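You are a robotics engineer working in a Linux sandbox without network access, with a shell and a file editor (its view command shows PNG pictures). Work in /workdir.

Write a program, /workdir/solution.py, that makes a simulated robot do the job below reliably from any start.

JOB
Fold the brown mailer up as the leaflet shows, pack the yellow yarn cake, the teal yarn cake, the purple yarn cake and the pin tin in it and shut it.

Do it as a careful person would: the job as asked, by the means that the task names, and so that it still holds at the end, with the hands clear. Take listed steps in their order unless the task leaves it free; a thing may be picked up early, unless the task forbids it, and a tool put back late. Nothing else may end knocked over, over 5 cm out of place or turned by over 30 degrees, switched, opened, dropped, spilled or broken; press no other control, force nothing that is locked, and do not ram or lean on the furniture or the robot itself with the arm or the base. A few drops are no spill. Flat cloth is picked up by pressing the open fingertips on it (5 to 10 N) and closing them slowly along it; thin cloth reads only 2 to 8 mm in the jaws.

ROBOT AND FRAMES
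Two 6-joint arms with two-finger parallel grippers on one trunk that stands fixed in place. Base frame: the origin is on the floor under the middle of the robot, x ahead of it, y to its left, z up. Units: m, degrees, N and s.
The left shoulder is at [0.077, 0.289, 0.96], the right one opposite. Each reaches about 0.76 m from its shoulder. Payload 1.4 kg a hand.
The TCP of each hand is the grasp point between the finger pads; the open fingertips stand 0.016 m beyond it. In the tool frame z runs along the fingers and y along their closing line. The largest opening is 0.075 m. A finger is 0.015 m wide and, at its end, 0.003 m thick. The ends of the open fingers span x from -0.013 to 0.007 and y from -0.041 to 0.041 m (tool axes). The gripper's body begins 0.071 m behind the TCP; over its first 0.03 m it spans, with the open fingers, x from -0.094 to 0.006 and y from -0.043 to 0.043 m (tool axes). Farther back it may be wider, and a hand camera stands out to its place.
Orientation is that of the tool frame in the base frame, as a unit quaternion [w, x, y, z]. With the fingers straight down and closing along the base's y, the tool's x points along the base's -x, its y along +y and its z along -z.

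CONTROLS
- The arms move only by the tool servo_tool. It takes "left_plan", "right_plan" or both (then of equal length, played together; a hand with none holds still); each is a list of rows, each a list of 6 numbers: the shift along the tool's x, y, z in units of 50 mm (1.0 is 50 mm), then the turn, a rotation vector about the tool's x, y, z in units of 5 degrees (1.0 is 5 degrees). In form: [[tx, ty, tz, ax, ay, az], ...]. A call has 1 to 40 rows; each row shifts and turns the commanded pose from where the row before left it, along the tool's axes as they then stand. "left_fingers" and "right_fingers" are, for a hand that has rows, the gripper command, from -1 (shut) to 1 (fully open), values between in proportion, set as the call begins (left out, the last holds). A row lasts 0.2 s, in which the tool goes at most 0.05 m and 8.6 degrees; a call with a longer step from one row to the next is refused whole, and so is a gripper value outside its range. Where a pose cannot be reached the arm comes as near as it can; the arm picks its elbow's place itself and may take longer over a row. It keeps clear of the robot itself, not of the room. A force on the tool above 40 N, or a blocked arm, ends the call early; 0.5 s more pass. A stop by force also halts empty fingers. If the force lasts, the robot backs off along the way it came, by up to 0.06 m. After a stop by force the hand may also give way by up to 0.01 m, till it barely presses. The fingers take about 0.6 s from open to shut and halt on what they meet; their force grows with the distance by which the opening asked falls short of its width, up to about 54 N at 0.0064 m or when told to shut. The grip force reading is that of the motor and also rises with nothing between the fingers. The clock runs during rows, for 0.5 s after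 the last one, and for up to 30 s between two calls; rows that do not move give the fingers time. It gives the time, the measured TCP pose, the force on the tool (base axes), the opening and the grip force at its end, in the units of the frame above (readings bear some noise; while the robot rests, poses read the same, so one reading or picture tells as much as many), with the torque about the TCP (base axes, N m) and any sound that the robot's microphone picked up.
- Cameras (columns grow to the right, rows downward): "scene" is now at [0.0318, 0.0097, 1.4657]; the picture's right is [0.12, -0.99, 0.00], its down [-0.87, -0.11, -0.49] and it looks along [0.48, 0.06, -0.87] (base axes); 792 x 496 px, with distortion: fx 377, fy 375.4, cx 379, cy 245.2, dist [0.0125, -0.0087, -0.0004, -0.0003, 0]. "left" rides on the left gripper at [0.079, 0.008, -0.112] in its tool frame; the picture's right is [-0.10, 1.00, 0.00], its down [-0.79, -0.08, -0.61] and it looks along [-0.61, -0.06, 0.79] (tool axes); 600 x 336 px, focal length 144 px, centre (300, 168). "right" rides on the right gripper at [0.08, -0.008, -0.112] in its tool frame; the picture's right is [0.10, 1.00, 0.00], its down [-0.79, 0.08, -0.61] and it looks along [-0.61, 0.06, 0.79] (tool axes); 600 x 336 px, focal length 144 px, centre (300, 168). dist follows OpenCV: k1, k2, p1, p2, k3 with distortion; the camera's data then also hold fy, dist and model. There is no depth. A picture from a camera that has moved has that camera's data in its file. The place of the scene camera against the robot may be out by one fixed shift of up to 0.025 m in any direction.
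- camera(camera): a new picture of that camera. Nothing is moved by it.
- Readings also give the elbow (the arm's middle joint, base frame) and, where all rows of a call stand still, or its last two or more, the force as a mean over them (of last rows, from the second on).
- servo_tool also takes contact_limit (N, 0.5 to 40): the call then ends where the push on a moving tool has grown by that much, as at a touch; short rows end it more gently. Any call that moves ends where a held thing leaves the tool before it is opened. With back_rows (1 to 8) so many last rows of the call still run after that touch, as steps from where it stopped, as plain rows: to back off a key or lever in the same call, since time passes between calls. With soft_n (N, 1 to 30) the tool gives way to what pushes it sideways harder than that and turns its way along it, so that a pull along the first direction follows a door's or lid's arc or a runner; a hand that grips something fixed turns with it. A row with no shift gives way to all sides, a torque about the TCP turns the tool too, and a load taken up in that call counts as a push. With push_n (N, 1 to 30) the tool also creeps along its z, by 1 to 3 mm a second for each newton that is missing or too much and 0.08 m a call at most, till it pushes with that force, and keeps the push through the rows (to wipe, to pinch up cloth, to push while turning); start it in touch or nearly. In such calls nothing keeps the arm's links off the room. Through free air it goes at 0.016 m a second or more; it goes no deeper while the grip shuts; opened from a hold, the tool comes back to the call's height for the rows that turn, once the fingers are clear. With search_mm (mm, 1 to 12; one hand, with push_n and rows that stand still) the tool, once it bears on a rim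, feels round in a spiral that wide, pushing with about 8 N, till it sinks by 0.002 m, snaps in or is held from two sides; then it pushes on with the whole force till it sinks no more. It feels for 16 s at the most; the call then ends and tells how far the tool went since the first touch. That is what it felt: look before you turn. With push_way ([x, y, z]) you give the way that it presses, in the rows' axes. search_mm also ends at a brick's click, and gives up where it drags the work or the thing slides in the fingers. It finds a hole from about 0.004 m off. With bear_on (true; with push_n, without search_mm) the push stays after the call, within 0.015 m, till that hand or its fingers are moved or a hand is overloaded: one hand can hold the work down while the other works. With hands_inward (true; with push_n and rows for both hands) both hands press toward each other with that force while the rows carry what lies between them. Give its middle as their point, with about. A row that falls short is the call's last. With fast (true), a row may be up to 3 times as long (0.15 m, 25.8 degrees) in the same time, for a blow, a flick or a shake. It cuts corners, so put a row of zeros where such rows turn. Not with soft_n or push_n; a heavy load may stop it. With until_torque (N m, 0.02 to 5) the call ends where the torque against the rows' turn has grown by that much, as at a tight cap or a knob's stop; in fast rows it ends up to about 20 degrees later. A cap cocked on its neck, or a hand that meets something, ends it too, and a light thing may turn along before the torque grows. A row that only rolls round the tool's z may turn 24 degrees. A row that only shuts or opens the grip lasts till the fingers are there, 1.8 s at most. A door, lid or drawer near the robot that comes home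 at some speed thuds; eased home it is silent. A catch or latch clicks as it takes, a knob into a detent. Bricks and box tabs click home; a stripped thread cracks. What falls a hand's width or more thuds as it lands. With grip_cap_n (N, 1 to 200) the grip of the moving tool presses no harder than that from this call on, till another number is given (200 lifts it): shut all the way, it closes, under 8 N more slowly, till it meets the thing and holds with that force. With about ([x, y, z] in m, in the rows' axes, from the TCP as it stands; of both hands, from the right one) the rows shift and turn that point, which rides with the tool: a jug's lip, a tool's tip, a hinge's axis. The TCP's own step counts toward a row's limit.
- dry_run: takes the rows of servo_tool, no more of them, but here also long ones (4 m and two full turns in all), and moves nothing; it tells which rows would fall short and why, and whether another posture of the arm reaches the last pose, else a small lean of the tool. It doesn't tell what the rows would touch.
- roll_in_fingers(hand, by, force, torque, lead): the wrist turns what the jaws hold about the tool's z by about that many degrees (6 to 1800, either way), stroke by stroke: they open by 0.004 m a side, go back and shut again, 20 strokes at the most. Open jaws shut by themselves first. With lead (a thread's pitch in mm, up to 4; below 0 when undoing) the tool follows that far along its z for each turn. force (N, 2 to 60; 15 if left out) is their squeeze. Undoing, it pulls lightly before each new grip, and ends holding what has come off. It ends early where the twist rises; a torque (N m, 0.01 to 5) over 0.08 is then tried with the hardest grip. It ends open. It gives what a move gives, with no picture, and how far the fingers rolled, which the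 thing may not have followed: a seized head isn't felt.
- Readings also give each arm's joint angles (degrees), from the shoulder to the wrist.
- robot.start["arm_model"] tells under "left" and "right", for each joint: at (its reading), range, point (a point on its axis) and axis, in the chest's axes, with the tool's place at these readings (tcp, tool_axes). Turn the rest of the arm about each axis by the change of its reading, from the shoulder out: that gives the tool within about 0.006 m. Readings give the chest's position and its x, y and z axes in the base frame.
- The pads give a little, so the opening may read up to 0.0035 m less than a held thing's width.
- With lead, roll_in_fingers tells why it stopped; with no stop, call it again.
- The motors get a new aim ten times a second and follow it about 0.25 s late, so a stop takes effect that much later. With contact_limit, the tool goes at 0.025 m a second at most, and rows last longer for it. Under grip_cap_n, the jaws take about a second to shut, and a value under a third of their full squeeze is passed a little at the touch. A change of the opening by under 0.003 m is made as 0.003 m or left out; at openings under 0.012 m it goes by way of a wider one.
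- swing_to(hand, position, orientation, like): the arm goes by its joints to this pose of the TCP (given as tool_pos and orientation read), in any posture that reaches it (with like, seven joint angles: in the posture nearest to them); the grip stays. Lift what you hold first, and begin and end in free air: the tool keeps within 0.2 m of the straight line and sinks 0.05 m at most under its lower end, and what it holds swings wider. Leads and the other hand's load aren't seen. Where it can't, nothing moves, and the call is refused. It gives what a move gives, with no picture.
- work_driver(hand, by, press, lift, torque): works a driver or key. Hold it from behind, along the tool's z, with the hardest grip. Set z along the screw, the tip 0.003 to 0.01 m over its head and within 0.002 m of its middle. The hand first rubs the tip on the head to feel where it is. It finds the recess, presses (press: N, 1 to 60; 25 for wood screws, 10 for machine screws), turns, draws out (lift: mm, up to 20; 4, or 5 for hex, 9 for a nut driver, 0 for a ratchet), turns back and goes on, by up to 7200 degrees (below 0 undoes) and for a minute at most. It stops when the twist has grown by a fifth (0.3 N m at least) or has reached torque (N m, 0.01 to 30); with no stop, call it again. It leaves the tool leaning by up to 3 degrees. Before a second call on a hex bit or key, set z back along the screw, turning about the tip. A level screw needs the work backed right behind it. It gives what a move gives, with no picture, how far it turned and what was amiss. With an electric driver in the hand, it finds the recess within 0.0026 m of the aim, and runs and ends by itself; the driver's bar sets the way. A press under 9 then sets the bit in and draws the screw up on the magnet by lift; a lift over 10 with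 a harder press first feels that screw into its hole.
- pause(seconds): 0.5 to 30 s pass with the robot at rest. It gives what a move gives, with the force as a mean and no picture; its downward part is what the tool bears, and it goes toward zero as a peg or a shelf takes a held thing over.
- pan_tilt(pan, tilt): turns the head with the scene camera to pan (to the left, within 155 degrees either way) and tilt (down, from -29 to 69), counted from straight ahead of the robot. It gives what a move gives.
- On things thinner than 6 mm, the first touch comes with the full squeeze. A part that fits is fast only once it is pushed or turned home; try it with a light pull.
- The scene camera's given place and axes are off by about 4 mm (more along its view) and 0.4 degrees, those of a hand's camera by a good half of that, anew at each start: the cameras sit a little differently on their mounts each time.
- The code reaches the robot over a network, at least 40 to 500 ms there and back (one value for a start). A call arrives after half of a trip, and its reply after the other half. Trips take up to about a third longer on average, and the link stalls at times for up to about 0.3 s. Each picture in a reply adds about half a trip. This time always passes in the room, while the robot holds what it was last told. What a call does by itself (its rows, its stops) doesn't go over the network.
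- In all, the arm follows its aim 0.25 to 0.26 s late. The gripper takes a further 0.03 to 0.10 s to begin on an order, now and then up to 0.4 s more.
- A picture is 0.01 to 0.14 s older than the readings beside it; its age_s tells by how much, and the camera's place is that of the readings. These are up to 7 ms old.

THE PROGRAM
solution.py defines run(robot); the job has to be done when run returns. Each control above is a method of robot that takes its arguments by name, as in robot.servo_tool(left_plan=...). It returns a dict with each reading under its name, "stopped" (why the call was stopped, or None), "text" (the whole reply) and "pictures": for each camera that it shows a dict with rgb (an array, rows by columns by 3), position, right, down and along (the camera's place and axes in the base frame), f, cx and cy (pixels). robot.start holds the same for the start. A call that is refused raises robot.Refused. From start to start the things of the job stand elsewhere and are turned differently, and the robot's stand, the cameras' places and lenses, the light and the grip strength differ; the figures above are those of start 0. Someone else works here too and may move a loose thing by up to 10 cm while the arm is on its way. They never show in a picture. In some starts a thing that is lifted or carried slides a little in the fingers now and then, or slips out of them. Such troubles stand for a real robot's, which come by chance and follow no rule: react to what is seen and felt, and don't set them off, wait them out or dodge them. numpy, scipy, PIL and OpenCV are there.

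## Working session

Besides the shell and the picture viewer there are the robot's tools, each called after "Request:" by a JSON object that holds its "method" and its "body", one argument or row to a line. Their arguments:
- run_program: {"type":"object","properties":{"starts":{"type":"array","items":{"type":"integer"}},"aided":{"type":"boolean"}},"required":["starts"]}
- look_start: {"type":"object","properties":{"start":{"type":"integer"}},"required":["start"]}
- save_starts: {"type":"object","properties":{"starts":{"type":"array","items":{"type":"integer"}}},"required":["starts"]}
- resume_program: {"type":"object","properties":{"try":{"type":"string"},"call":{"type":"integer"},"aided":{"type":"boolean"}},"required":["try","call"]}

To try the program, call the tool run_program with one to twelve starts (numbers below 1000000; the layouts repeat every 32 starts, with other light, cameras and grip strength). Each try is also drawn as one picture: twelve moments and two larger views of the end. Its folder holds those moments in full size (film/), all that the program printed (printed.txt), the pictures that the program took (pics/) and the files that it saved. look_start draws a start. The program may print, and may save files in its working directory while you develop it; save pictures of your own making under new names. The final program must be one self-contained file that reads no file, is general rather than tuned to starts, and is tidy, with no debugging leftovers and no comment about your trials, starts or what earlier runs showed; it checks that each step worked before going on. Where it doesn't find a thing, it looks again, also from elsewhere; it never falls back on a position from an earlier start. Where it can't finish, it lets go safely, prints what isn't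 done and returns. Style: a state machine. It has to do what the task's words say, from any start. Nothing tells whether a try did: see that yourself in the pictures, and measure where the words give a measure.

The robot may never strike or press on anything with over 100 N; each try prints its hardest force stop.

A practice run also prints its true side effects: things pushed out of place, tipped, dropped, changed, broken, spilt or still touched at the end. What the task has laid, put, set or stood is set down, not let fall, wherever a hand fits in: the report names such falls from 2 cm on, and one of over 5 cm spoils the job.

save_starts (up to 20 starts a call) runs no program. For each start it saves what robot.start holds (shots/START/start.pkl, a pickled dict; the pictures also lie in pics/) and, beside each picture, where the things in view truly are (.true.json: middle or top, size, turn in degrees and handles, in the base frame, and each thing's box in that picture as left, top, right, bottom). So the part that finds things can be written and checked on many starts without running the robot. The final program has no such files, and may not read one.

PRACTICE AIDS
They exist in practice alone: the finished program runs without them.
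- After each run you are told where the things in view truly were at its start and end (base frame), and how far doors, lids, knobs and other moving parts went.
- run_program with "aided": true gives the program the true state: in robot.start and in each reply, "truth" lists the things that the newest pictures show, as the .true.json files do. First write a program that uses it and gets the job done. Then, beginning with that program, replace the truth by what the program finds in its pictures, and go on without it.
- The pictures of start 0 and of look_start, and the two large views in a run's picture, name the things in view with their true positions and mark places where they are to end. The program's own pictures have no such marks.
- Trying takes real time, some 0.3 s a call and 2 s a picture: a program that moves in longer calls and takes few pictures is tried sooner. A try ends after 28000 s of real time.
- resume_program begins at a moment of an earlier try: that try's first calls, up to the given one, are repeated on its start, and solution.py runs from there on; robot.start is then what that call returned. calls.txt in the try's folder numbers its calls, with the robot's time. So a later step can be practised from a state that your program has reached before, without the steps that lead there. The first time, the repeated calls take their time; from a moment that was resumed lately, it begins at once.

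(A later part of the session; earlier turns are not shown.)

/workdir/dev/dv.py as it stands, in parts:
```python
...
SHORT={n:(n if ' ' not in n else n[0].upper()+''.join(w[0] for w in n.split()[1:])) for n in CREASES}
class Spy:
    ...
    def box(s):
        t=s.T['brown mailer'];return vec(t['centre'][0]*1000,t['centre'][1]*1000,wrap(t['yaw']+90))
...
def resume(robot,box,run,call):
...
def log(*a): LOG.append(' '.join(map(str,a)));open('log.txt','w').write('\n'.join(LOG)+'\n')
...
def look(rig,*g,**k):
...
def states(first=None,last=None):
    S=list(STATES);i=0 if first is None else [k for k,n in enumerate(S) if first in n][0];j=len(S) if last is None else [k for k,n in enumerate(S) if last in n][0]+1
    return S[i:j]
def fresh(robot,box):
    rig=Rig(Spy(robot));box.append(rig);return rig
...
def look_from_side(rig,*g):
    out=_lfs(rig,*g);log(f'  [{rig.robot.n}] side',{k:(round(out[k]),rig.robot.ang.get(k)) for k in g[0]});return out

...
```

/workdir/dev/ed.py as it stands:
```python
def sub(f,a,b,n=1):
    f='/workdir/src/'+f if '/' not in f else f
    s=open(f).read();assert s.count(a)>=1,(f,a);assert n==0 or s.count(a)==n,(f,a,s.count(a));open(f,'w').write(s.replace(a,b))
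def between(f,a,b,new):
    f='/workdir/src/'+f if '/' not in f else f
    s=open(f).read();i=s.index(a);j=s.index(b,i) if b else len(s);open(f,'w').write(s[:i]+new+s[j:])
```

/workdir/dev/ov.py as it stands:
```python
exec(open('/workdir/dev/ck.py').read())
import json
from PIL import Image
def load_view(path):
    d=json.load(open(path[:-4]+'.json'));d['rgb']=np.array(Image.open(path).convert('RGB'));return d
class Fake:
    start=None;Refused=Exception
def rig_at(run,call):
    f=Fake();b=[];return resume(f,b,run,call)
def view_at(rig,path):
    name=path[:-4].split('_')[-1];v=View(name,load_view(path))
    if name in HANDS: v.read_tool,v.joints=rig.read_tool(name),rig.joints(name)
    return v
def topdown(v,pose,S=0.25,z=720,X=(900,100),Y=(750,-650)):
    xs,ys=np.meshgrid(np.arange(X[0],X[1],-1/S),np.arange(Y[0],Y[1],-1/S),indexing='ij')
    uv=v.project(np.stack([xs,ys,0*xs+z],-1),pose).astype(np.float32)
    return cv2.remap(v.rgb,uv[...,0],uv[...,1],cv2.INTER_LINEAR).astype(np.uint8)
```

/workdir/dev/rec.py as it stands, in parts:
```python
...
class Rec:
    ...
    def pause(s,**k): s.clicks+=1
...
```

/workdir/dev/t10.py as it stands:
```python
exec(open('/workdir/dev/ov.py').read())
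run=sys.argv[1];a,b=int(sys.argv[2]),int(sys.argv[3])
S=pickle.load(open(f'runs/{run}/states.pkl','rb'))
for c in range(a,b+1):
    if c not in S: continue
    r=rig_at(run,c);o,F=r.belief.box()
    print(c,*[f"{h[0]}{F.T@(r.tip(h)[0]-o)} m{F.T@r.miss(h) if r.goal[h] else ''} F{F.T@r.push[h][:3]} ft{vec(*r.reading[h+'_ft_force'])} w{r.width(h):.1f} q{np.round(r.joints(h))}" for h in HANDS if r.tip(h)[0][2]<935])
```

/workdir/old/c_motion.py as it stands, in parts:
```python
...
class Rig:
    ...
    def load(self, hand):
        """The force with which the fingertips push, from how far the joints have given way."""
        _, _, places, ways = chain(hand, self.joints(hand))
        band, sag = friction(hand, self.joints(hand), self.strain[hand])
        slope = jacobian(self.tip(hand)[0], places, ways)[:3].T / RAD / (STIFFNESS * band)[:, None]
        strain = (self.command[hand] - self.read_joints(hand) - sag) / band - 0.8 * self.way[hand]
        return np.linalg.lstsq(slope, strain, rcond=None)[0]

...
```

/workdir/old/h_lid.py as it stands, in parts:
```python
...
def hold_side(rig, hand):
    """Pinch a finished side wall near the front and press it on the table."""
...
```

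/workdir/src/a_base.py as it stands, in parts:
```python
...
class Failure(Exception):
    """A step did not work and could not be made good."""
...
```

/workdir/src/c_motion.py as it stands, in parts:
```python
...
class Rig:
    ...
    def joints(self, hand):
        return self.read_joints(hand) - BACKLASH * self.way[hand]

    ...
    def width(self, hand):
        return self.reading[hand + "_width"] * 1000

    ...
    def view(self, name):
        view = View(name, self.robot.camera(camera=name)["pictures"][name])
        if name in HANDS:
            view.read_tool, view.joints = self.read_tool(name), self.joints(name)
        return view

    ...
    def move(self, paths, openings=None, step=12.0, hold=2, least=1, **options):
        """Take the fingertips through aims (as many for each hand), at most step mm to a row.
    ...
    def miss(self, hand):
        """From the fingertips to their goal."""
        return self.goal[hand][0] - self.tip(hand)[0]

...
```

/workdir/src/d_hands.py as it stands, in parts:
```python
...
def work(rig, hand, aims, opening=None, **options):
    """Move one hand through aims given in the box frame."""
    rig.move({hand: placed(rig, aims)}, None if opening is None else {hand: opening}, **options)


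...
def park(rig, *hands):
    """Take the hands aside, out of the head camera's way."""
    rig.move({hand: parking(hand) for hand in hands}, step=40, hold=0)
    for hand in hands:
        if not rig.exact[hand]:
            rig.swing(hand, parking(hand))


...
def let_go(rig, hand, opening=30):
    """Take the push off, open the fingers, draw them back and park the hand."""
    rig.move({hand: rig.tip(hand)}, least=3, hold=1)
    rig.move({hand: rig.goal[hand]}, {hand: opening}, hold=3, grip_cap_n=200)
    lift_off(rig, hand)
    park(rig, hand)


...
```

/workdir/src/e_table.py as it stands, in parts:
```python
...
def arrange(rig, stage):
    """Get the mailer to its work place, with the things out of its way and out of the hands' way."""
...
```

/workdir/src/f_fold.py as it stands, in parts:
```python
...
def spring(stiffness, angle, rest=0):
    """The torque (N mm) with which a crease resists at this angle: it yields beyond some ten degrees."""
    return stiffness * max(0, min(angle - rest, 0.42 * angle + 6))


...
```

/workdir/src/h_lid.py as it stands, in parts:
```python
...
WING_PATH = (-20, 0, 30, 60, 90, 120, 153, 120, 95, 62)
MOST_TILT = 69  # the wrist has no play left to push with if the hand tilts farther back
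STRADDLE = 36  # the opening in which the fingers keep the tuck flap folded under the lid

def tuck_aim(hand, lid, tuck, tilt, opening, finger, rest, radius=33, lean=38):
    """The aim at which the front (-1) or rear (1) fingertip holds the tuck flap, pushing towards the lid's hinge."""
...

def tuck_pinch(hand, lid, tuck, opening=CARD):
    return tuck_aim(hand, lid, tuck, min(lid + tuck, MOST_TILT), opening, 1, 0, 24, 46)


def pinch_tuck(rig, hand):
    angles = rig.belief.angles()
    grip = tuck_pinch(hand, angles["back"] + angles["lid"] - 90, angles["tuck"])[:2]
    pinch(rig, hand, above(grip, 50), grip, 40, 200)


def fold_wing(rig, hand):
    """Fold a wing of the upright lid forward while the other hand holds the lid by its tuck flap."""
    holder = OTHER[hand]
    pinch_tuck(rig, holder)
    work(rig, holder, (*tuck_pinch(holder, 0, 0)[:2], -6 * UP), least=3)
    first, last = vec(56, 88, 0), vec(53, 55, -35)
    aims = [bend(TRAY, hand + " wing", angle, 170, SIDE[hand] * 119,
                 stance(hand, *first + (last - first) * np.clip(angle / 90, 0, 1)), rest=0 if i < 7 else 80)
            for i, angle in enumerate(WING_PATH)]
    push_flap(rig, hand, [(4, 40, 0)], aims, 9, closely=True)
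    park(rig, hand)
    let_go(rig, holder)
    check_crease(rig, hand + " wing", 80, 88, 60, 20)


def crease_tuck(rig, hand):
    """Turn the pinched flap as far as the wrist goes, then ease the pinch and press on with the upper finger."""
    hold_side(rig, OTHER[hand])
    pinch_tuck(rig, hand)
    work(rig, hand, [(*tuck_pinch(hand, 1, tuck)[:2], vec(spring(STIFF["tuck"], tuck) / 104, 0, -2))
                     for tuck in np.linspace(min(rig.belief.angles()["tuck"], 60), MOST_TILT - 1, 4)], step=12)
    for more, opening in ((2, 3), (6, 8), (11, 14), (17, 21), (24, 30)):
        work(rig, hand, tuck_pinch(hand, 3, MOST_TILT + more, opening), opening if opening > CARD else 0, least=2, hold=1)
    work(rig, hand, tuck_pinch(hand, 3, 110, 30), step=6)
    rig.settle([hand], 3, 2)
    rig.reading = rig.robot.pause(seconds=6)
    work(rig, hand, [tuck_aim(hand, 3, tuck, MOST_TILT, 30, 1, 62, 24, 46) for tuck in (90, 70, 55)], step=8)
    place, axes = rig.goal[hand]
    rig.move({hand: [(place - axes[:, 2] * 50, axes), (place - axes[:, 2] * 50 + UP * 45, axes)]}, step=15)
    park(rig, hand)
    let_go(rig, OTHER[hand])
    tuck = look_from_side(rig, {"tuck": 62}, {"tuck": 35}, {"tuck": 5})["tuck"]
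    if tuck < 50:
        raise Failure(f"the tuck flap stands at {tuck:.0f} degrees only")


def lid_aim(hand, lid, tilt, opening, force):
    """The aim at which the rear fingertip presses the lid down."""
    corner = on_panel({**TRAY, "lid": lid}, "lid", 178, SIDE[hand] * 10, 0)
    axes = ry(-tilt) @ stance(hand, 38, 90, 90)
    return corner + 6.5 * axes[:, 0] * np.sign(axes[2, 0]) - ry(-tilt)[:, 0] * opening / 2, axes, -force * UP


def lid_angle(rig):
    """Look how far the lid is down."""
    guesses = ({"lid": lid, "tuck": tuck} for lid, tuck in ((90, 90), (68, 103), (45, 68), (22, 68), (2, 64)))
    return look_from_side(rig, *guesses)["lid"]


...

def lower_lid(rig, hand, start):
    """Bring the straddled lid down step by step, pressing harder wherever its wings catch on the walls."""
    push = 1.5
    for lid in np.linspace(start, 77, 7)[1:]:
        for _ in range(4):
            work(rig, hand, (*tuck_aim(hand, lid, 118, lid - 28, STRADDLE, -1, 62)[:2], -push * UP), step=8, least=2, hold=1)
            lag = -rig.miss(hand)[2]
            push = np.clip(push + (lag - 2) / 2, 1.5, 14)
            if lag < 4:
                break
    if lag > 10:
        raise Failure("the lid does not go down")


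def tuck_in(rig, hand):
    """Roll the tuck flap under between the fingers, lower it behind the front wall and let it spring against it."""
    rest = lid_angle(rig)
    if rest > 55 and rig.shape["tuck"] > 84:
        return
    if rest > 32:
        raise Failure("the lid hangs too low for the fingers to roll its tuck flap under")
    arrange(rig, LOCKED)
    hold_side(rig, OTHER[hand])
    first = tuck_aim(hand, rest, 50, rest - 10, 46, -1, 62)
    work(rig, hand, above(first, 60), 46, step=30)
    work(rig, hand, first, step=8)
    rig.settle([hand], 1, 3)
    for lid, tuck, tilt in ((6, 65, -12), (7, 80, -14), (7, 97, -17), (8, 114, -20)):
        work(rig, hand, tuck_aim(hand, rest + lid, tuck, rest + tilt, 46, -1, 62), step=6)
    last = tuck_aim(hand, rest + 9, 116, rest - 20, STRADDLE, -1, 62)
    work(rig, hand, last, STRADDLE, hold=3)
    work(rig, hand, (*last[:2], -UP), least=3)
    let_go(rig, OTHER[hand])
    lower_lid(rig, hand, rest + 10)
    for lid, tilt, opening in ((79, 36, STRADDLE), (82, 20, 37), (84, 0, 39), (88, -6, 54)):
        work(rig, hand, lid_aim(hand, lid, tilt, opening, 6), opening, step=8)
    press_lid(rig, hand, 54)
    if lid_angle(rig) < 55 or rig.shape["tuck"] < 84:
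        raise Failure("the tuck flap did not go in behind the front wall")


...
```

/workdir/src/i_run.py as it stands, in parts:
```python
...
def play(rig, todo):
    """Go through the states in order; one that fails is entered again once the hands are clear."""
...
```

```bash
cd /workdir; tail -8 runs/114_start111/calls.txt; ls runs/114_start111; python3 dev/t10.py 114_start111 690 697; grep -h "blocked" runs/*/log.txt runs/*/printed.txt | cut -c1-150 | sort | uniq -c | sort -rn | head
```

```text
690 1651.5 s camera
691 1653.6 s servo_tool
692 1653.9 s camera
693 1655.9 s servo_tool
694 1656.2 s camera
695 1657.8 s servo_tool
696 1658.1 s camera
697 1660.2 s servo_tool
calls.txt
film
film.png
log.txt
pics
printed.txt
solution.py
states.pkl
690 l[ -2.6   7.1 121.3] m[-0.8 -2.2 -2.4] F[ 0.  0. -3.] ft[ 4.5 -1.9  4.2] w36.0 q[ 37.  26. 105.  16.  63. -48.]
691 l[-14.6   7.2 109.9] m[ 0.2 -2.4 -3. ] F[ 0.   0.  -3.1] ft[1.5 0.5 4.1] w36.0 q[ 41.  21. 119.  -1.  71. -48.]
692 l[-14.6   7.2 109.9] m[ 0.2 -2.4 -3. ] F[ 0.   0.  -3.1] ft[1.5 0.5 4.1] w36.0 q[ 41.  21. 119.  -1.  71. -48.]
693 l[-14.6   5.2 103. ] m[-8.5 -0.3 -9.9] F[ 0.   0.  -3.6] ft[2.6 1.2 4.1] w36.0 q[ 45.  20. 130. -20.  81. -50.]
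694 l[-14.6   5.2 103. ] m[-8.5 -0.3 -9.9] F[ 0.   0.  -3.6] ft[2.6 1.2 4.1] w36.0 q[ 45.  20. 130. -20.  81. -50.]
695 l[-16.3   5.4 100.4] m[-6.9 -0.6 -7.2] F[ 0.   0.  -7.6] ft[0.3 1.8 9.6] w36.4 q[ 46.  20. 130. -20.  81. -50.]
696 l[-16.3   5.4 100.4] m[-6.9 -0.6 -7.2] F[ 0.   0.  -7.6] ft[0.3 1.8 9.6] w36.4 q[ 46.  20. 130. -20.  81. -50.]
   ![0] stopped in row 3 (left hand): the arm was blocked; the commanded pose is now the measured one ['stopped in row 3 (left hand): the arm was blocked; the commanded pose is now the measured one']
697 l[-14.2   5.9  99.1] m[-8.9 -1.  -5.9] F[  0.    0.  -10.2] ft[0.4 0.7 2. ] w36.0 q[ 45.  21. 130. -21.  81. -51.]
      8 Could not roll the left wall over: stopped in row 2 (left hand): the arm was blocked (forearm on something outside); the commanded pose is now the mea
      2 FAILURE stopped in row 3 (left hand): the arm was blocked; the commanded pose is now the measured one
      1    ![697] stopped in row 3 (left hand): the arm was blocked; the commanded pose is now the measured one ['stopped in row 3 (left hand): the arm was bl
      1    ![536] stopped in row 2 (left hand): the arm was blocked (forearm on something outside); the commanded pose is now the measured one ['the left fore
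      1    ![522] stopped in row 2 (left hand): the arm was blocked (forearm on something outside); the commanded pose is now the measured one ['the left fore
      1    ![508] stopped in row 2 (left hand): the arm was blocked (forearm on something outside); the commanded pose is now the measured one ['the left fore
      1    ![494] stopped in row 2 (left hand): the arm was blocked (forearm on something outside); the commanded pose is now the measured one ['the left fore
      1    ![182] stopped in row 7 (left hand): the arm was blocked (hand on something outside); the commanded pose is now the measured one ['stops so far: 1'
      1    ![145] stopped in row 8 (right hand): the arm was blocked (hand on something outside); the commanded pose is now the measured one ['stopped in row 
      1    ![144] stopped in row 4 (right hand): the arm was blocked (hand on something outside); the commanded pose is now the measured one ['stopped in row 
```

```bash
cd /workdir; python3 - <<'E'
exec(open('/workdir/dev/ed.py').read())
f='src/h_lid.py'
between(f,"def lower_lid(","def tuck_in",'''def lower_lid(rig, hand, start):
    """Bring the straddled lid down step by step, pressing harder while its wings rub on the walls."""
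    push = 1.5
    for lid in (*np.linspace(start, 77, 7)[1:], 77, 77, 77):
        work(rig, hand, (*tuck_aim(hand, lid, 118, lid - 28, STRADDLE, -1, 62)[:2], -push * UP), step=8, least=2, hold=0)
        lag = -rig.miss(hand)[2]
        push = np.clip(push + (lag - 2) / 3, 1.5, 9)
        if lid == 77 and lag < 4:
            break
    if lag > 10:
        raise Failure("the lid does not go down")


''')
sub(f,'''    arrange(rig, LOCKED)
    hold_side(rig, OTHER[hand])
    first = tuck_aim(hand, rest, 50, rest - 10, 46, -1, 62)''','''    upright = rest < 12
    if upright:
        arrange(rig, LOCKED)
        hold_side(rig, OTHER[hand])
    first = tuck_aim(hand, rest, 50, rest - 10, 46, -1, 62)''')
sub(f,'''    let_go(rig, OTHER[hand])
    lower_lid''','''    if upright:
        let_go(rig, OTHER[hand])
    lower_lid''')
sub(f,'hand + " wing", 80, 88, 60, 20)','hand + " wing", 86, 91, 60, 20)')
E
cat >> dev/dv.py <<'E'

def resumes(robot,box,*cases):
    for run,call,*rest in cases:
        d=pickle.loads(pickle.load(open(f'/workdir/runs/{run}/states.pkl','rb'))[call])[3]
        if abs(d['reading']['time']-robot.start['time'])<0.02: return resume(robot,box,run,call),rest
    raise Failure('no such case %s'%robot.start['time'])
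_lower=lower_lid
def lower_lid(rig,hand,start):
    _w=work;out=[]
    def w(*a,**k):
        _w(*a,**k);out.append(f'{-rig.push[hand][2]:.0f}:{-rig.miss(hand)[2]:.0f}')
    globals()['work']=w
    try: _lower(rig,hand,start)
    finally: globals()['work']=_w;log('   lower',*out)
E
cat > solution.py <<'E'
exec(open('/workdir/dev/dv.py').read())
@dev
def run(robot,box):
    rig,r=resumes(robot,box,('112_start111',513,'left wing'),('112_start96',500,'left wing'))
    play(rig,states(*r))
E
```

```text
(no output)
```

Request:
{"method": "resume_program", "body": {
  "try": "112_start111",
  "call": 513,
  "aided": true
}}

```text
start 111: the program ran to its end; ended at 1243 s after 0 calls; force stops 0; side effects: none; picture: runs/115_start111/film.png
truly, at the start (base frame, m): brown mailer middle [0.414, -0.038, 0.721], turned -77.0 degrees; yellow yarn cake middle [0.305, -0.268, 0.734], turned 55.0 degrees; brown mailer inside top [0.418, -0.037, 0.723], turned -77.0 degrees; teal yarn cake middle [0.646, -0.208, 0.734], turned 55.0 degrees; purple yarn cake middle [0.406, 0.213, 0.734], turned -110.0 degrees; pin tin middle [0.367, 0.306, 0.73], turned 99.0 degrees; brown mailer right front ear middle [0.364, -0.172, 0.721], turned to -0.0 degrees (shut 90.0, open 0.0); brown mailer right wall top middle [0.45, -0.189, 0.721], turned to 0.0 degrees (shut 90.0, open 0.0); brown mailer right inner wall middle [0.456, -0.217, 0.721], turned to 0.0 degrees (shut 90.0, open 0.0); brown mailer right outer wall middle [0.443, -0.16, 0.721], turned to -0.0 degrees (shut 90.0, open 0.0); brown mailer right back ear middle [0.518, -0.135, 0.721], turned to 0.0 degrees (shut 90.0, open 0.0); brown mailer front wall middle [0.336, -0.057, 0.721], turned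 to 0.0 degrees (shut 90.0, open 0.0); brown mailer left inner wall middle [0.372, 0.141, 0.721], turned to 0.0 degrees (shut 90.0, open 0.0); brown mailer left wall top middle [0.379, 0.113, 0.721], turned to 0.0 degrees (shut 90.0, open 0.0); brown mailer left front ear middle [0.31, 0.059, 0.721], turned to -0.0 degrees (shut 90.0, open 0.0); brown mailer back wall middle [0.493, -0.02, 0.721], turned to -0.0 degrees (shut 90.0, open 0.0)
truly, at the end (base frame, m): brown mailer middle [0.405, -0.022, 0.721], turned -90.0 degrees; yellow yarn cake middle [0.423, -0.043, 0.737], turned 112.0 degrees; brown mailer inside top [0.409, -0.022, 0.723], turned -90.0 degrees; teal yarn cake middle [0.402, -0.08, 0.737], turned 101.0 degrees; purple yarn cake middle [0.402, -0.003, 0.737], turned -125.0 degrees; pin tin middle [0.424, 0.038, 0.733], turned 116.0 degrees; brown mailer right lid wing middle [0.456, -0.128, 0.828], turned to 7.2 degrees (shut 90.0, open 0.0); brown mailer right wall top middle [0.404, -0.117, 0.774], turned to 90.7 degrees (shut 90.0, open 0.0); brown mailer right front ear middle [0.374, -0.117, 0.747], turned to 89.5 degrees (shut 90.0, open 0.0); brown mailer right outer wall middle [0.404, -0.121, 0.748], turned to 89.5 degrees (shut 90.0, open 0.0); brown mailer right inner wall middle [0.404, -0.113, 0.748], turned to 88.5 degrees (shut 90.0, open 0.0); brown mailer left lid wing middle [0.459, 0.084, 0.828], turned to 0.0 degrees (shut 90.0, open 0.0); brown mailer right back ear middle [0.435, -0.117, 0.746], turned to 89.5 degrees (shut 90.0, open 0.0); brown mailer left wall top middle [0.405, 0.073, 0.774], turned to 92.3 degrees (shut 90.0, open 0.0); leaflet middle [0.653, 0.369, 0.853], turned -75.0 degrees; brown mailer left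 front ear middle [0.375, 0.073, 0.747], turned to 89.5 degrees (shut 90.0, open 0.0)
truly, parts that move: brown mailer right front ear turns from 90 (shut) to 0 (open) degrees: -0 at the start, -20.4 to 158.9 on the way, 89.5 at the end; brown mailer right wall top turns from 90 (shut) to 0 (open) degrees: 0 at the start, -0.2 to 94 on the way, 90.7 at the end; brown mailer right inner wall turns from 90 (shut) to 0 (open) degrees: 0 at the start, -0.1 to 122.9 on the way, 88.5 at the end; brown mailer right outer wall turns from 90 (shut) to 0 (open) degrees: -0 at the start, -0.1 to 90.6 on the way, 89.5 at the end; brown mailer right back ear turns from 90 (shut) to 0 (open) degrees: 0 at the start, -7.9 to 141.4 on the way, 89.5 at the end; brown mailer front wall turns from 90 (shut) to 0 (open) degrees: 0 at the start, 0 to 143.6 on the way, 89.9 at the end; brown mailer left inner wall turns from 90 (shut) to 0 (open) degrees: 0 at the start, 0 to 125.6 on the way, 86.9 at the end; brown mailer left wall top turns from 90 (shut) to 0 (open) degrees: 0 at the start, -0.2 to 94 on the way, 92.3 at the end
FAILURE no such case 1242.6
```

```bash
cd /workdir; cat runs/115_start111/log.txt | cut -c1-150
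```

```text
FAILURE no such case 1242.6
```

```bash
cd /workdir; sed -i "s/robot.start\['time'\])<0.02/robot.start['time'])<3/" dev/dv.py
```

```text
(no output)
```

Request:
{"method": "resume_program", "body": {
  "try": "112_start111",
  "call": 513,
  "aided": true
}}

```text
start 111: the program ran to its end; ended at 1688 s after 200 calls; force stops 0; side effects: none; picture: runs/116_start111/film.png
truly, at the start (base frame, m): brown mailer middle [0.414, -0.038, 0.721], turned -77.0 degrees; yellow yarn cake middle [0.305, -0.268, 0.734], turned 55.0 degrees; brown mailer inside top [0.418, -0.037, 0.723], turned -77.0 degrees; teal yarn cake middle [0.646, -0.208, 0.734], turned 55.0 degrees; purple yarn cake middle [0.406, 0.213, 0.734], turned -110.0 degrees; pin tin middle [0.367, 0.306, 0.73], turned 99.0 degrees; brown mailer right front ear middle [0.364, -0.172, 0.721], turned to -0.0 degrees (shut 90.0, open 0.0); brown mailer right wall top middle [0.45, -0.189, 0.721], turned to 0.0 degrees (shut 90.0, open 0.0); brown mailer right inner wall middle [0.456, -0.217, 0.721], turned to 0.0 degrees (shut 90.0, open 0.0); brown mailer right outer wall middle [0.443, -0.16, 0.721], turned to -0.0 degrees (shut 90.0, open 0.0); brown mailer right back ear middle [0.518, -0.135, 0.721], turned to 0.0 degrees (shut 90.0, open 0.0); brown mailer front wall middle [0.336, -0.057, 0.721], turned to 0.0 degrees (shut 90.0, open 0.0); brown mailer left inner wall middle [0.372, 0.141, 0.721], turned to 0.0 degrees (shut 90.0, open 0.0); brown mailer left wall top middle [0.379, 0.113, 0.721], turned to 0.0 degrees (shut 90.0, open 0.0); brown mailer left front ear middle [0.31, 0.059, 0.721], turned to -0.0 degrees (shut 90.0, open 0.0); brown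 mailer back wall middle [0.493, -0.02, 0.721], turned to -0.0 degrees (shut 90.0, open 0.0)
truly, at the end (base frame, m): brown mailer middle [0.405, -0.026, 0.721], turned -89.0 degrees; yellow yarn cake middle [0.424, -0.047, 0.737], turned 113.0 degrees; brown mailer inside top [0.409, -0.026, 0.723], turned -89.0 degrees; teal yarn cake middle [0.403, -0.084, 0.737], turned 102.0 degrees; purple yarn cake middle [0.403, -0.008, 0.737], turned -124.0 degrees; pin tin middle [0.424, 0.034, 0.733], turned 116.0 degrees; brown mailer right lid wing middle [0.439, -0.114, 0.828], turned to 87.9 degrees (shut 90.0, open 0.0); brown mailer right wall top middle [0.406, -0.122, 0.775], turned to 84.8 degrees (shut 90.0, open 0.0); brown mailer right outer wall middle [0.406, -0.125, 0.748], turned to 89.5 degrees (shut 90.0, open 0.0); brown mailer right inner wall middle [0.406, -0.118, 0.749], turned to 94.4 degrees (shut 90.0, open 0.0); brown mailer left lid wing middle [0.437, 0.061, 0.828], turned to 90.1 degrees (shut 90.0, open 0.0); brown mailer left wall top middle [0.404, 0.069, 0.774], turned to 92.1 degrees (shut 90.0, open 0.0); leaflet middle [0.653, 0.369, 0.853], turned -75.0 degrees; brown mailer left outer wall middle [0.404, 0.072, 0.748], turned to 89.5 degrees (shut 90.0, open 0.0); brown mailer tuck flap middle [0.442, -0.026, 0.897], turned to 38.0 degrees (shut 90.0, open 0.0); brown mailer left inner wall middle [0.404, 0.065, 0.748], turned to 87.1 degrees (shut 90.0, open 0.0)
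truly, parts that move: brown mailer right front ear turns from 90 (shut) to 0 (open) degrees: -0 at the start, -0 to -0 on the way, -0 at the end; brown mailer right wall top turns from 90 (shut) to 0 (open) degrees: 0 at the start, 0 to 90.7 on the way, 84.8 at the end; brown mailer right inner wall turns from 90 (shut) to 0 (open) degrees: 0 at the start, 0 to 94.4 on the way, 94.4 at the end; brown mailer right outer wall turns from 90 (shut) to 0 (open) degrees: -0 at the start, -0 to 90 on the way, 89.5 at the end; brown mailer right back ear turns from 90 (shut) to 0 (open) degrees: 0 at the start, 0 to 0 on the way, 0 at the end; brown mailer front wall turns from 90 (shut) to 0 (open) degrees: 0 at the start, 0 to 89.9 on the way, 89.9 at the end; brown mailer left inner wall turns from 90 (shut) to 0 (open) degrees: 0 at the start, 0 to 87.1 on the way, 87.1 at the end; brown mailer left wall top turns from 90 (shut) to 0 (open) degrees: 0 at the start, 0 to 92.3 on the way, 92.1 at the end
Could not fold the tuck flap: the tuck flap stands at 36 degrees only
Could not fold the tuck flap: the tuck flap stands at 37 degrees only
Could not fold the tuck flap: the tuck flap stands at 37 degrees only
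Could not fold the tuck flap: the tuck flap stands at 37 degrees only
Not done: fold the tuck flap; tuck the lid in; press the lid shut
END call 713
```

```bash
cd /workdir; cat runs/116_start111/log.txt | cut -c1-150
```

```text
  [514] box[405. -22.   0.] e[-2.7  2.1 -0.3] Lo:90/90 Lr:92/90 Li:87/90 Ro:90/90 Rr:91/90 Ri:88/90 Rw:7/8 front:?/90 back:?/90 Lfe:?/90 Lbe:?/90 Rfe:
[514] t1242 >> fold the left wing
  [544] box[403. -23.   0.] e[-3.1  2.3 -0.3] Lw:90/91
  [545] box[403. -23.   0.] e[-3.1  2.3 -0.3]
[545] t1309 >> fold the right wing
  [574] box[407. -25.   0.] e[-3.4  1.7  0.1] Rw:88/89
  [575] box[407. -25.   0.] e[-3.3  1.7  0.1]
[575] t1376 >> fold the tuck flap
  [583] box[406. -26.   0.] e[-2.9  1.8  0.3] front:90/90 back:90/90
  [607] box[406. -26.   0.] e[-2.7  1.9  0.2] tuck:35/64
  [610] side {'tuck': (36, 35.2)}
Could not fold the tuck flap: the tuck flap stands at 36 degrees only
  [611] box[406. -26.   0.] e[-2.7  2.   0.1] Lfe:90/90 tuck:?/37
[611] t1456 >> fold the tuck flap
  [618] box[406. -28.   0.] e[-3.1  2.5  0.2] Ri:91/90
  [641] box[406. -27.   0.] e[-2.6  1.6  0.2] Rr:88/90 tuck:?/64
  [644] side {'tuck': (37, 36.4)}
Could not fold the tuck flap: the tuck flap stands at 37 degrees only
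  [645] box[406. -27.   0.] e[-2.6  1.7  0.2] tuck:?/37
[645] t1533 >> fold the tuck flap
  [653] box[406. -27.   0.] e[-2.9  1.6  0.2] Ri:93/90
  [675] box[406. -27.   0.] e[-2.7  1.5  0.3] Rr:86/90 tuck:?/64
  [678] side {'tuck': (37, 37.3)}
Could not fold the tuck flap: the tuck flap stands at 37 degrees only
  [679] box[406. -27.   0.] e[-2.7  1.5  0.3] tuck:?/36
[679] t1610 >> fold the tuck flap
  [687] box[406. -27.   0.] e[-3.2  2.5  0.4] tuck:37/36
  [710] box[405. -26.   1.] e[-2.6  1.7 -0.5] Ri:94/90 tuck:?/64
  [713] side {'tuck': (37, 38.0)}
Could not fold the tuck flap: the tuck flap stands at 37 degrees only
Not done: fold the tuck flap; tuck the lid in; press the lid shut
END call 713
```

```bash
cd /workdir; python3 dev/t10.py 116_start111 586 602 | sed 's/ r\[.*//' | cut -c1-150
```

```text
588 l[ 58.1   3.6 190.1] m[-3.3  1.9 -2.4] F[0. 0. 0.] ft[ 5.8 -2.   0.1] w39.9 q[ 29.  34.  79.  36.  49. -51.]
589 l[ 57.8   3.9 190. ] m[-3.   1.6 -2.4] F[0. 0. 0.] ft[ 5.5 -2.6  1.1] w2.1 q[ 29.  34.  79.  36.  49. -51.]
590 l[ 26.9   5.7 168.6] m[-1.5 -0.3  0.7] F[ 0.9 -0.  -2. ] ft[-1.2  2.1  5.3] w2.1 q[ 46.  25. 144. -69.  87. -75.]
591 l[ 21.9   5.2 167.7] m[-1.   0.3 -0.5] F[ 0.9 -0.  -4. ] ft[-0.2  0.8  7. ] w2.1 q[ 47.  25. 145. -70.  88. -75.]
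592 l[ 20.4   6.5 161.7] m[-0.9 -1.   1.5] F[ 1.  -0.  -4.1] ft[-0.2 -0.1  5.4] w8.4 q[ 47.  26. 146. -71.  89. -75.]
593 l[ 19.2   6.9 157.7] m[-1.2 -1.4  0.8] F[ 1.   0.  -4.2] ft[0.5 0.7 6.3] w14.7 q[ 47.  27. 146. -72.  89. -75.]
594 l[ 18.8   7.3 153.6] m[-2.4 -1.8 -0.9] F[ 1.1 -0.  -4.4] ft[0.6 0.6 5.8] w21.0 q[ 47.  29. 146. -74.  90. -75.]
595 l[ 17.4   7.3 148.1] m[-2.7 -1.8 -2.6] F[ 1.3  0.  -4.7] ft[-0.1  0.6  6.6] w30.4 q[ 48.  31. 146. -77.  90. -75.]
596 l[ 19.1   6.7 146.2] m[-3.  -1.2 -7.7] F[ 1.6  0.  -5.8] ft[-2.8  2.8  9.5] w30.4 q[ 48.  32. 146. -79.  90. -75.]
599 l[ 18.9   4.6 144. ] m[-2.8  0.9 -5.5] F[ 1.6  0.  -5.8] ft[-1.   1.9 10.4] w30.8 q[ 48.  33. 146. -79.  90. -75.]
600 l[ 23.   4. 169.] m[-3.8  1.4 -8.5] F[-0.1  0.  -0. ] ft[-2.7  0.6 -1.7] w30.1 q[ 47.  27. 145. -73.  89. -76.]
601
602
```

```bash
cd /workdir; cat > solution.py <<'E'
exec(open('/workdir/dev/dv.py').read())
@dev
def run(robot,box):
    rig,r=resumes(robot,box,('112_start111',513,'left wing'),('112_start96',500,'left wing'))
    hand='left'
    def see(tag):
        rig.view('scene');o,F=rig.belief.box()
        log(f'[{rig.robot.n}]',tag,rig.robot.box(),{SHORT[k]:v for k,v in rig.robot.fresh.items() if k in('lid','tuck','back')},F.T@(rig.tip(hand)[0]-o),F.T@rig.miss(hand),rig.reading['left_ft_force'],round(rig.width(hand),1),np.round(rig.joints(hand)))
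    look(rig)
    hold_side(rig,'right');pinch_tuck(rig,hand)
    def aim(lid,tuck):
        a=tuck_aim(hand,lid,tuck,lid+tuck,CARD,1,0,24,46)
        return (*a[:2],ry(-lid)@vec(spring(STIFF['tuck'],tuck)/104+spring(STIFF['lid'],abs(lid))/104*(lid<0),0,-2))
    for lid,tuck in ((0,30),(0,55),(-8,78),(-16,88),(-24,96),(-32,104),(-40,112)):
        work(rig,hand,aim(lid,tuck),step=10);see((lid,tuck))
    rig.reading=rig.robot.pause(seconds=4)
    for lid,tuck in ((-20,80),(0,62),(12,58),(22,50)):
        work(rig,hand,aim(lid,tuck)[:2],step=10);see((lid,tuck))
    work(rig,hand,aim(3,60)[:2],step=10)
    work(rig,hand,aim(3,60)[:2],30,hold=3)
    place, axes = rig.goal[hand]
    rig.move({hand: [(place - axes[:, 2] * 50, axes), (place - axes[:, 2] * 50 + UP * 45, axes)]}, step=15)
    park(rig,hand);let_go(rig,'right');lid_angle(rig)
E
```

```text
(no output)
```

Request:
{"method": "resume_program", "body": {
  "try": "112_start111",
  "call": 513,
  "aided": true
}}

```text
start 111: the program ran to its end; ended at 1333 s after 50 calls; force stops 0; side effects: none; picture: runs/117_start111/film.png
truly, at the start (base frame, m): brown mailer middle [0.414, -0.038, 0.721], turned -77.0 degrees; yellow yarn cake middle [0.305, -0.268, 0.734], turned 55.0 degrees; brown mailer inside top [0.418, -0.037, 0.723], turned -77.0 degrees; teal yarn cake middle [0.646, -0.208, 0.734], turned 55.0 degrees; purple yarn cake middle [0.406, 0.213, 0.734], turned -110.0 degrees; pin tin middle [0.367, 0.306, 0.73], turned 99.0 degrees; brown mailer right front ear middle [0.364, -0.172, 0.721], turned to -0.0 degrees (shut 90.0, open 0.0); brown mailer right wall top middle [0.45, -0.189, 0.721], turned to 0.0 degrees (shut 90.0, open 0.0); brown mailer right inner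 wall middle [0.456, -0.217, 0.721], turned to 0.0 degrees (shut 90.0, open 0.0); brown mailer right outer wall middle [0.443, -0.16, 0.721], turned to -0.0 degrees (shut 90.0, open 0.0); brown mailer right back ear middle [0.518, -0.135, 0.721], turned to 0.0 degrees (shut 90.0, open 0.0); brown mailer front wall middle [0.336, -0.057, 0.721], turned to 0.0 degrees (shut 90.0, open 0.0); brown mailer left inner wall middle [0.372, 0.141, 0.721], turned to 0.0 degrees (shut 90.0, open 0.0); brown mailer left wall top middle [0.379, 0.113, 0.721], turned to 0.0 degrees (shut 90.0, open 0.0); brown mailer left front ear middle [0.31, 0.059, 0.721], turned to -0.0 degrees (shut 90.0, open 0.0); brown mailer back wall middle [0.493, -0.02, 0.721], turned to -0.0 degrees (shut 90.0, open 0.0)
truly, at the end (base frame, m): brown mailer middle [0.403, -0.021, 0.721], turned -89.0 degrees; yellow yarn cake middle [0.421, -0.042, 0.737], turned 113.0 degrees; brown mailer inside top [0.407, -0.021, 0.723], turned -89.0 degrees; teal yarn cake middle [0.4, -0.078, 0.737], turned 102.0 degrees; purple yarn cake middle [0.4, -0.002, 0.737], turned -124.0 degrees; pin tin middle [0.421, 0.039, 0.733], turned 117.0 degrees; brown mailer right lid wing middle [0.456, -0.126, 0.828], turned to 7.2 degrees (shut 90.0, open 0.0); brown mailer right wall top middle [0.403, -0.116, 0.775], turned to 89.3 degrees (shut 90.0, open 0.0); brown mailer right outer wall middle [0.403, -0.119, 0.748], turned to 89.5 degrees (shut 90.0, open 0.0); brown mailer left lid wing middle [0.456, 0.086, 0.828], turned to 0.0 degrees (shut 90.0, open 0.0); brown mailer right inner wall middle [0.403, -0.112, 0.749], turned to 89.9 degrees (shut 90.0, open 0.0); brown mailer left wall top middle [0.402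, 0.075, 0.774], turned to 92.3 degrees (shut 90.0, open 0.0); leaflet middle [0.653, 0.369, 0.853], turned -75.0 degrees; brown mailer left outer wall middle [0.402, 0.078, 0.748], turned to 89.5 degrees (shut 90.0, open 0.0); brown mailer left inner wall middle [0.402, 0.071, 0.748], turned to 86.9 degrees (shut 90.0, open 0.0); brown mailer tuck flap middle [0.438, -0.02, 0.89], turned to 64.0 degrees (shut 90.0, open 0.0)
truly, parts that move: brown mailer right front ear turns from 90 (shut) to 0 (open) degrees: -0 at the start, -0 to -0 on the way, -0 at the end; brown mailer right wall top turns from 90 (shut) to 0 (open) degrees: 0 at the start, 0 to 90.7 on the way, 89.3 at the end; brown mailer right inner wall turns from 90 (shut) to 0 (open) degrees: 0 at the start, 0 to 89.9 on the way, 89.9 at the end; brown mailer right outer wall turns from 90 (shut) to 0 (open) degrees: -0 at the start, -0 to 89.9 on the way, 89.5 at the end; brown mailer right back ear turns from 90 (shut) to 0 (open) degrees: 0 at the start, 0 to 0 on the way, 0 at the end; brown mailer front wall turns from 90 (shut) to 0 (open) degrees: 0 at the start, 0 to 89.9 on the way, 89.9 at the end; brown mailer left inner wall turns from 90 (shut) to 0 (open) degrees: 0 at the start, 0 to 86.9 on the way, 86.9 at the end; brown mailer left wall top turns from 90 (shut) to 0 (open) degrees: 0 at the start, 0 to 92.3 on the way, 92.3 at the end
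END call 563
```

```bash
cd /workdir; cat runs/117_start111/log.txt | cut -c1-190
```

```text
  [514] box[405. -22.   0.] e[-2.7  2.1 -0.3] Lo:90/90 Lr:92/90 Li:87/90 Ro:90/90 Rr:91/90 Ri:88/90 Rw:7/8 front:?/90 back:?/90 Lfe:?/90 Lbe:?/90 Rfe:?/90 Rbe:?/90
  [522] box[404. -21.   0.] e[-2.5  2.2 -0.3] front:90/90 back:90/90 Lw:?/-3
[530] (0, 30) [404. -21.   0.] {'tuck': 23.3, 'lid': 4.0, 'back': 90.2} [ 32.2   6.3 184.4] [ 7.4 -0.8 -0.5] [1.3, -1.1, 4.0] 2.1 [ 36.  14. 118.  -4.  65. -56.]
[532] (0, 55) [404. -21.   0.] {'tuck': 55.5, 'lid': 0.1, 'back': 88.9} [ 31.    6.1 175.1] [-0.5 -0.6  0.3] [-0.3, 2.7, 5.5] 2.1 [ 42.  15. 139. -45.  80. -67.]
[534] (-8, 78) [404. -21.   0.] {'tuck': 78.2, 'lid': -5.9, 'back': 87.4} [ 42.    5.1 167.5] [-0.4  0.4  0.3] [-0.3, 2.2, 4.5] 2.1 [ 43.  27. 143. -70.  85. -77.]
[536] (-16, 88) [404. -21.   0.] {'tuck': 86.4, 'lid': -11.0, 'back': 85.8} [ 54.9   6.  163.8] [ 0.6 -0.5 -0. ] [-5.8, 3.2, 4.3] 2.1 [ 42.  30. 141. -73.  84. -78.]
[538] (-24, 96) [404. -21.   0.] {'tuck': 93.9, 'lid': -17.2, 'back': 84.7} [ 68.8   6.4 159.4] [ 0.5 -0.9 -0.6] [-5.3, 4.1, 5.5] 2.1 [ 40.  33. 139. -73.  82. -79.]
[540] (-32, 104) [404. -21.   0.] {'tuck': 102.1, 'lid': -25.1, 'back': 84.7} [ 81.5   5.8 152.9] [ 0.6 -0.3 -1. ] [-4.9, 4.1, 6.0] 2.1 [ 39.  35. 136. -73.  81. -79.]
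[542] (-40, 112) [404. -21.   0.] {'tuck': 111.0, 'lid': -34.1, 'back': 84.7} [ 94.8   5.9 143.1] [-0.9 -0.4  0.3] [-4.0, 2.7, 5.6] 2.1 [ 38.  39. 133. -73.  79. -79.]
[545] (-20, 80) [404. -21.   0.] {'tuck': 81.3, 'lid': -19.8, 'back': 88.5} [ 66.6   4.9 168.4] [-1.7  0.6 -1.4] [1.3, 1.3, -0.4] 2.1 [ 39.  23. 135. -52.  79. -72.]
[547] (0, 62) [404. -21.   0.] {'tuck': 64.3, 'lid': -3.7, 'back': 91.2} [ 30.1   6.3 173.6] [-1.4 -0.8 -1.2] [3.9, -1.9, -1.0] 2.1 [ 44.  19. 143. -57.  83. -71.]
[549] (12, 58) [404. -21.   0.] {'tuck': 61.5, 'lid': 7.1, 'back': 91.4} [  6.7   6.3 167.8] [-1.4 -0.8 -1.3] [1.7, 0.7, 2.1] 2.1 [ 48.  25. 149. -75.  90. -76.]
[551] (22, 50) [403. -21.   0.] {'tuck': 55.3, 'lid': 15.9, 'back': 91.5} [-10.3   6.6 162.9] [-2.1 -1.1 -2.6] [2.5, -0.2, 3.3] 2.1 [ 52.  28. 152. -82.  94. -77.]
  [560] box[403. -21.   1.] e[-3.4  2.5 -0.5] tuck:64/69
  [563] side {'lid': (0, -1.2), 'tuck': (63, 64.0)}
END call 563
```

```bash
cd /workdir; python3 - <<'E'
exec(open('/workdir/dev/ed.py').read())
f='src/h_lid.py'
sub(f,"MOST_TILT = 69  # the wrist has no play left to push with if the hand tilts farther back\n","")
between(f,"def tuck_pinch(","def pinch_tuck",'''def tuck_pinch(hand, lid, tuck):
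    return tuck_aim(hand, lid, tuck, min(lid + tuck, 72), CARD, 1, 0, 24, 46)[:2]


''')
sub(f,'''angles["tuck"])[:2]''','''angles["tuck"])''')
sub(f,"tuck_pinch(holder, 0, 0)[:2]","tuck_pinch(holder, 0, 0)")
between(f,"def crease_tuck(","def lid_aim",'''def crease_tuck(rig, hand):
    """Turn the pinched flap as far as the wrist goes and lean the lid back under it; then set the lid upright again."""
    def folding(lid, tuck):
        pull = spring(STIFF["tuck"], tuck) + spring(STIFF["lid"], -lid)
        return *tuck_pinch(hand, lid, tuck), ry(-lid) @ vec(pull / 104, 0, -2)

    hold_side(rig, OTHER[hand])
    pinch_tuck(rig, hand)
    work(rig, hand, [folding(*stage) for stage in ((0, 30), (0, 55), (-8, 78), (-24, 96), (-40, 112))], step=10, hold=25)
    work(rig, hand, [tuck_pinch(hand, *stage) for stage in ((-20, 80), (0, 62), (12, 58), (24, 48))], step=10, hold=8)
    work(rig, hand, tuck_pinch(hand, 4, 60), step=10)
    place, axes = rig.goal[hand]
    rig.move({hand: (place, axes)}, {hand: 30}, hold=3)
    rig.move({hand: [(place - axes[:, 2] * 50, axes), (place - axes[:, 2] * 50 + UP * 45, axes)]}, step=15)
    park(rig, hand)
    let_go(rig, OTHER[hand])
    tuck = look_from_side(rig, *({"lid": 0, "tuck": tuck} for tuck in (62, 35, 5)))["tuck"]
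    if tuck < 50:
        raise Failure(f"the tuck flap stands at {tuck:.0f} degrees only")


''')
E
cat > solution.py <<'E'
exec(open('/workdir/dev/dv.py').read())
@dev
def run(robot,box):
    rig,r=resumes(robot,box,('112_start111',513,'left wing'),('112_start96',500,'left wing'))
    play(rig,states(*r))
E
```

```text
(no output)
```

Request:
{"method": "resume_program", "body": {
  "try": "112_start111",
  "call": 513,
  "aided": true
}}

```text
start 111: the program ran to its end; ended at 1623 s after 170 calls; force stops 0; side effects: none; picture: runs/118_start111/film.png
truly, at the start (base frame, m): brown mailer middle [0.414, -0.038, 0.721], turned -77.0 degrees; yellow yarn cake middle [0.305, -0.268, 0.734], turned 55.0 degrees; brown mailer inside top [0.418, -0.037, 0.723], turned -77.0 degrees; teal yarn cake middle [0.646, -0.208, 0.734], turned 55.0 degrees; purple yarn cake middle [0.406, 0.213, 0.734], turned -110.0 degrees; pin tin middle [0.367, 0.306, 0.73], turned 99.0 degrees; brown mailer right front ear middle [0.364, -0.172, 0.721], turned to -0.0 degrees (shut 90.0, open 0.0); brown mailer right wall top middle [0.45, -0.189, 0.721], turned to 0.0 degrees (shut 90.0, open 0.0); brown mailer right inner wall middle [0.456, -0.217, 0.721], turned to 0.0 degrees (shut 90.0, open 0.0); brown mailer right outer wall middle [0.443, -0.16, 0.721], turned to -0.0 degrees (shut 90.0, open 0.0); brown mailer right back ear middle [0.518, -0.135, 0.721], turned to 0.0 degrees (shut 90.0, open 0.0); brown mailer front wall middle [0.336, -0.057, 0.721], turned to 0.0 degrees (shut 90.0, open 0.0); brown mailer left inner wall middle [0.372, 0.141, 0.721], turned to 0.0 degrees (shut 90.0, open 0.0); brown mailer left wall top middle [0.379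, 0.113, 0.721], turned to 0.0 degrees (shut 90.0, open 0.0); brown mailer left front ear middle [0.31, 0.059, 0.721], turned to -0.0 degrees (shut 90.0, open 0.0); brown mailer back wall middle [0.493, -0.02, 0.721], turned to -0.0 degrees (shut 90.0, open 0.0)
truly, at the end (base frame, m): brown mailer middle [0.412, -0.026, 0.721], turned -87.0 degrees; yellow yarn cake middle [0.433, -0.047, 0.737], turned 116.0 degrees; brown mailer inside top [0.416, -0.025, 0.723], turned -87.0 degrees; teal yarn cake middle [0.414, -0.085, 0.737], turned 104.0 degrees; purple yarn cake middle [0.41, -0.007, 0.737], turned -122.0 degrees; pin tin middle [0.43, 0.035, 0.733], turned 118.0 degrees; brown mailer right wall top middle [0.416, -0.121, 0.775], turned to 87.4 degrees (shut 90.0, open 0.0); brown mailer right outer wall middle [0.416, -0.124, 0.748], turned to 89.5 degrees (shut 90.0, open 0.0); brown mailer right inner wall middle [0.416, -0.117, 0.749], turned to 91.8 degrees (shut 90.0, open 0.0); brown mailer right lid wing middle [0.416, -0.113, 0.753], turned to 88.8 degrees (shut 90.0, open 0.0); brown mailer left wall top middle [0.407, 0.07, 0.774], turned to 92.2 degrees (shut 90.0, open 0.0); leaflet middle [0.653, 0.369, 0.853], turned -75.0 degrees; brown mailer left outer wall middle [0.407, 0.073, 0.748], turned to 89.5 degrees (shut 90.0, open 0.0); brown mailer left inner wall middle [0.408, 0.066, 0.748], turned to 87.1 degrees (shut 90.0, open 0.0); brown mailer left lid wing middle [0.408, 0.062, 0.753], turned to 88.8 degrees (shut 90.0, open 0.0); brown mailer front wall middle [0.357, -0.028, 0.748], turned to 89.3 degrees (shut 90.0, open 0.0)
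truly, parts that move: brown mailer right front ear turns from 90 (shut) to 0 (open) degrees: -0 at the start, -0 to -0 on the way, -0 at the end; brown mailer right wall top turns from 90 (shut) to 0 (open) degrees: 0 at the start, 0 to 90.7 on the way, 87.4 at the end; brown mailer right inner wall turns from 90 (shut) to 0 (open) degrees: 0 at the start, 0 to 91.8 on the way, 91.8 at the end; brown mailer right outer wall turns from 90 (shut) to 0 (open) degrees: -0 at the start, -0 to 89.7 on the way, 89.5 at the end; brown mailer right back ear turns from 90 (shut) to 0 (open) degrees: 0 at the start, 0 to 0 on the way, 0 at the end; brown mailer front wall turns from 90 (shut) to 0 (open) degrees: 0 at the start, 0 to 89.9 on the way, 89.3 at the end; brown mailer left inner wall turns from 90 (shut) to 0 (open) degrees: 0 at the start, 0 to 87.1 on the way, 87.1 at the end; brown mailer left wall top turns from 90 (shut) to 0 (open) degrees: 0 at the start, 0 to 92.3 on the way, 92.2 at the end
Could not fold the right wing: the right wing stands at 82 degrees only
The mailer is folded, packed and shut.
END call 683
```

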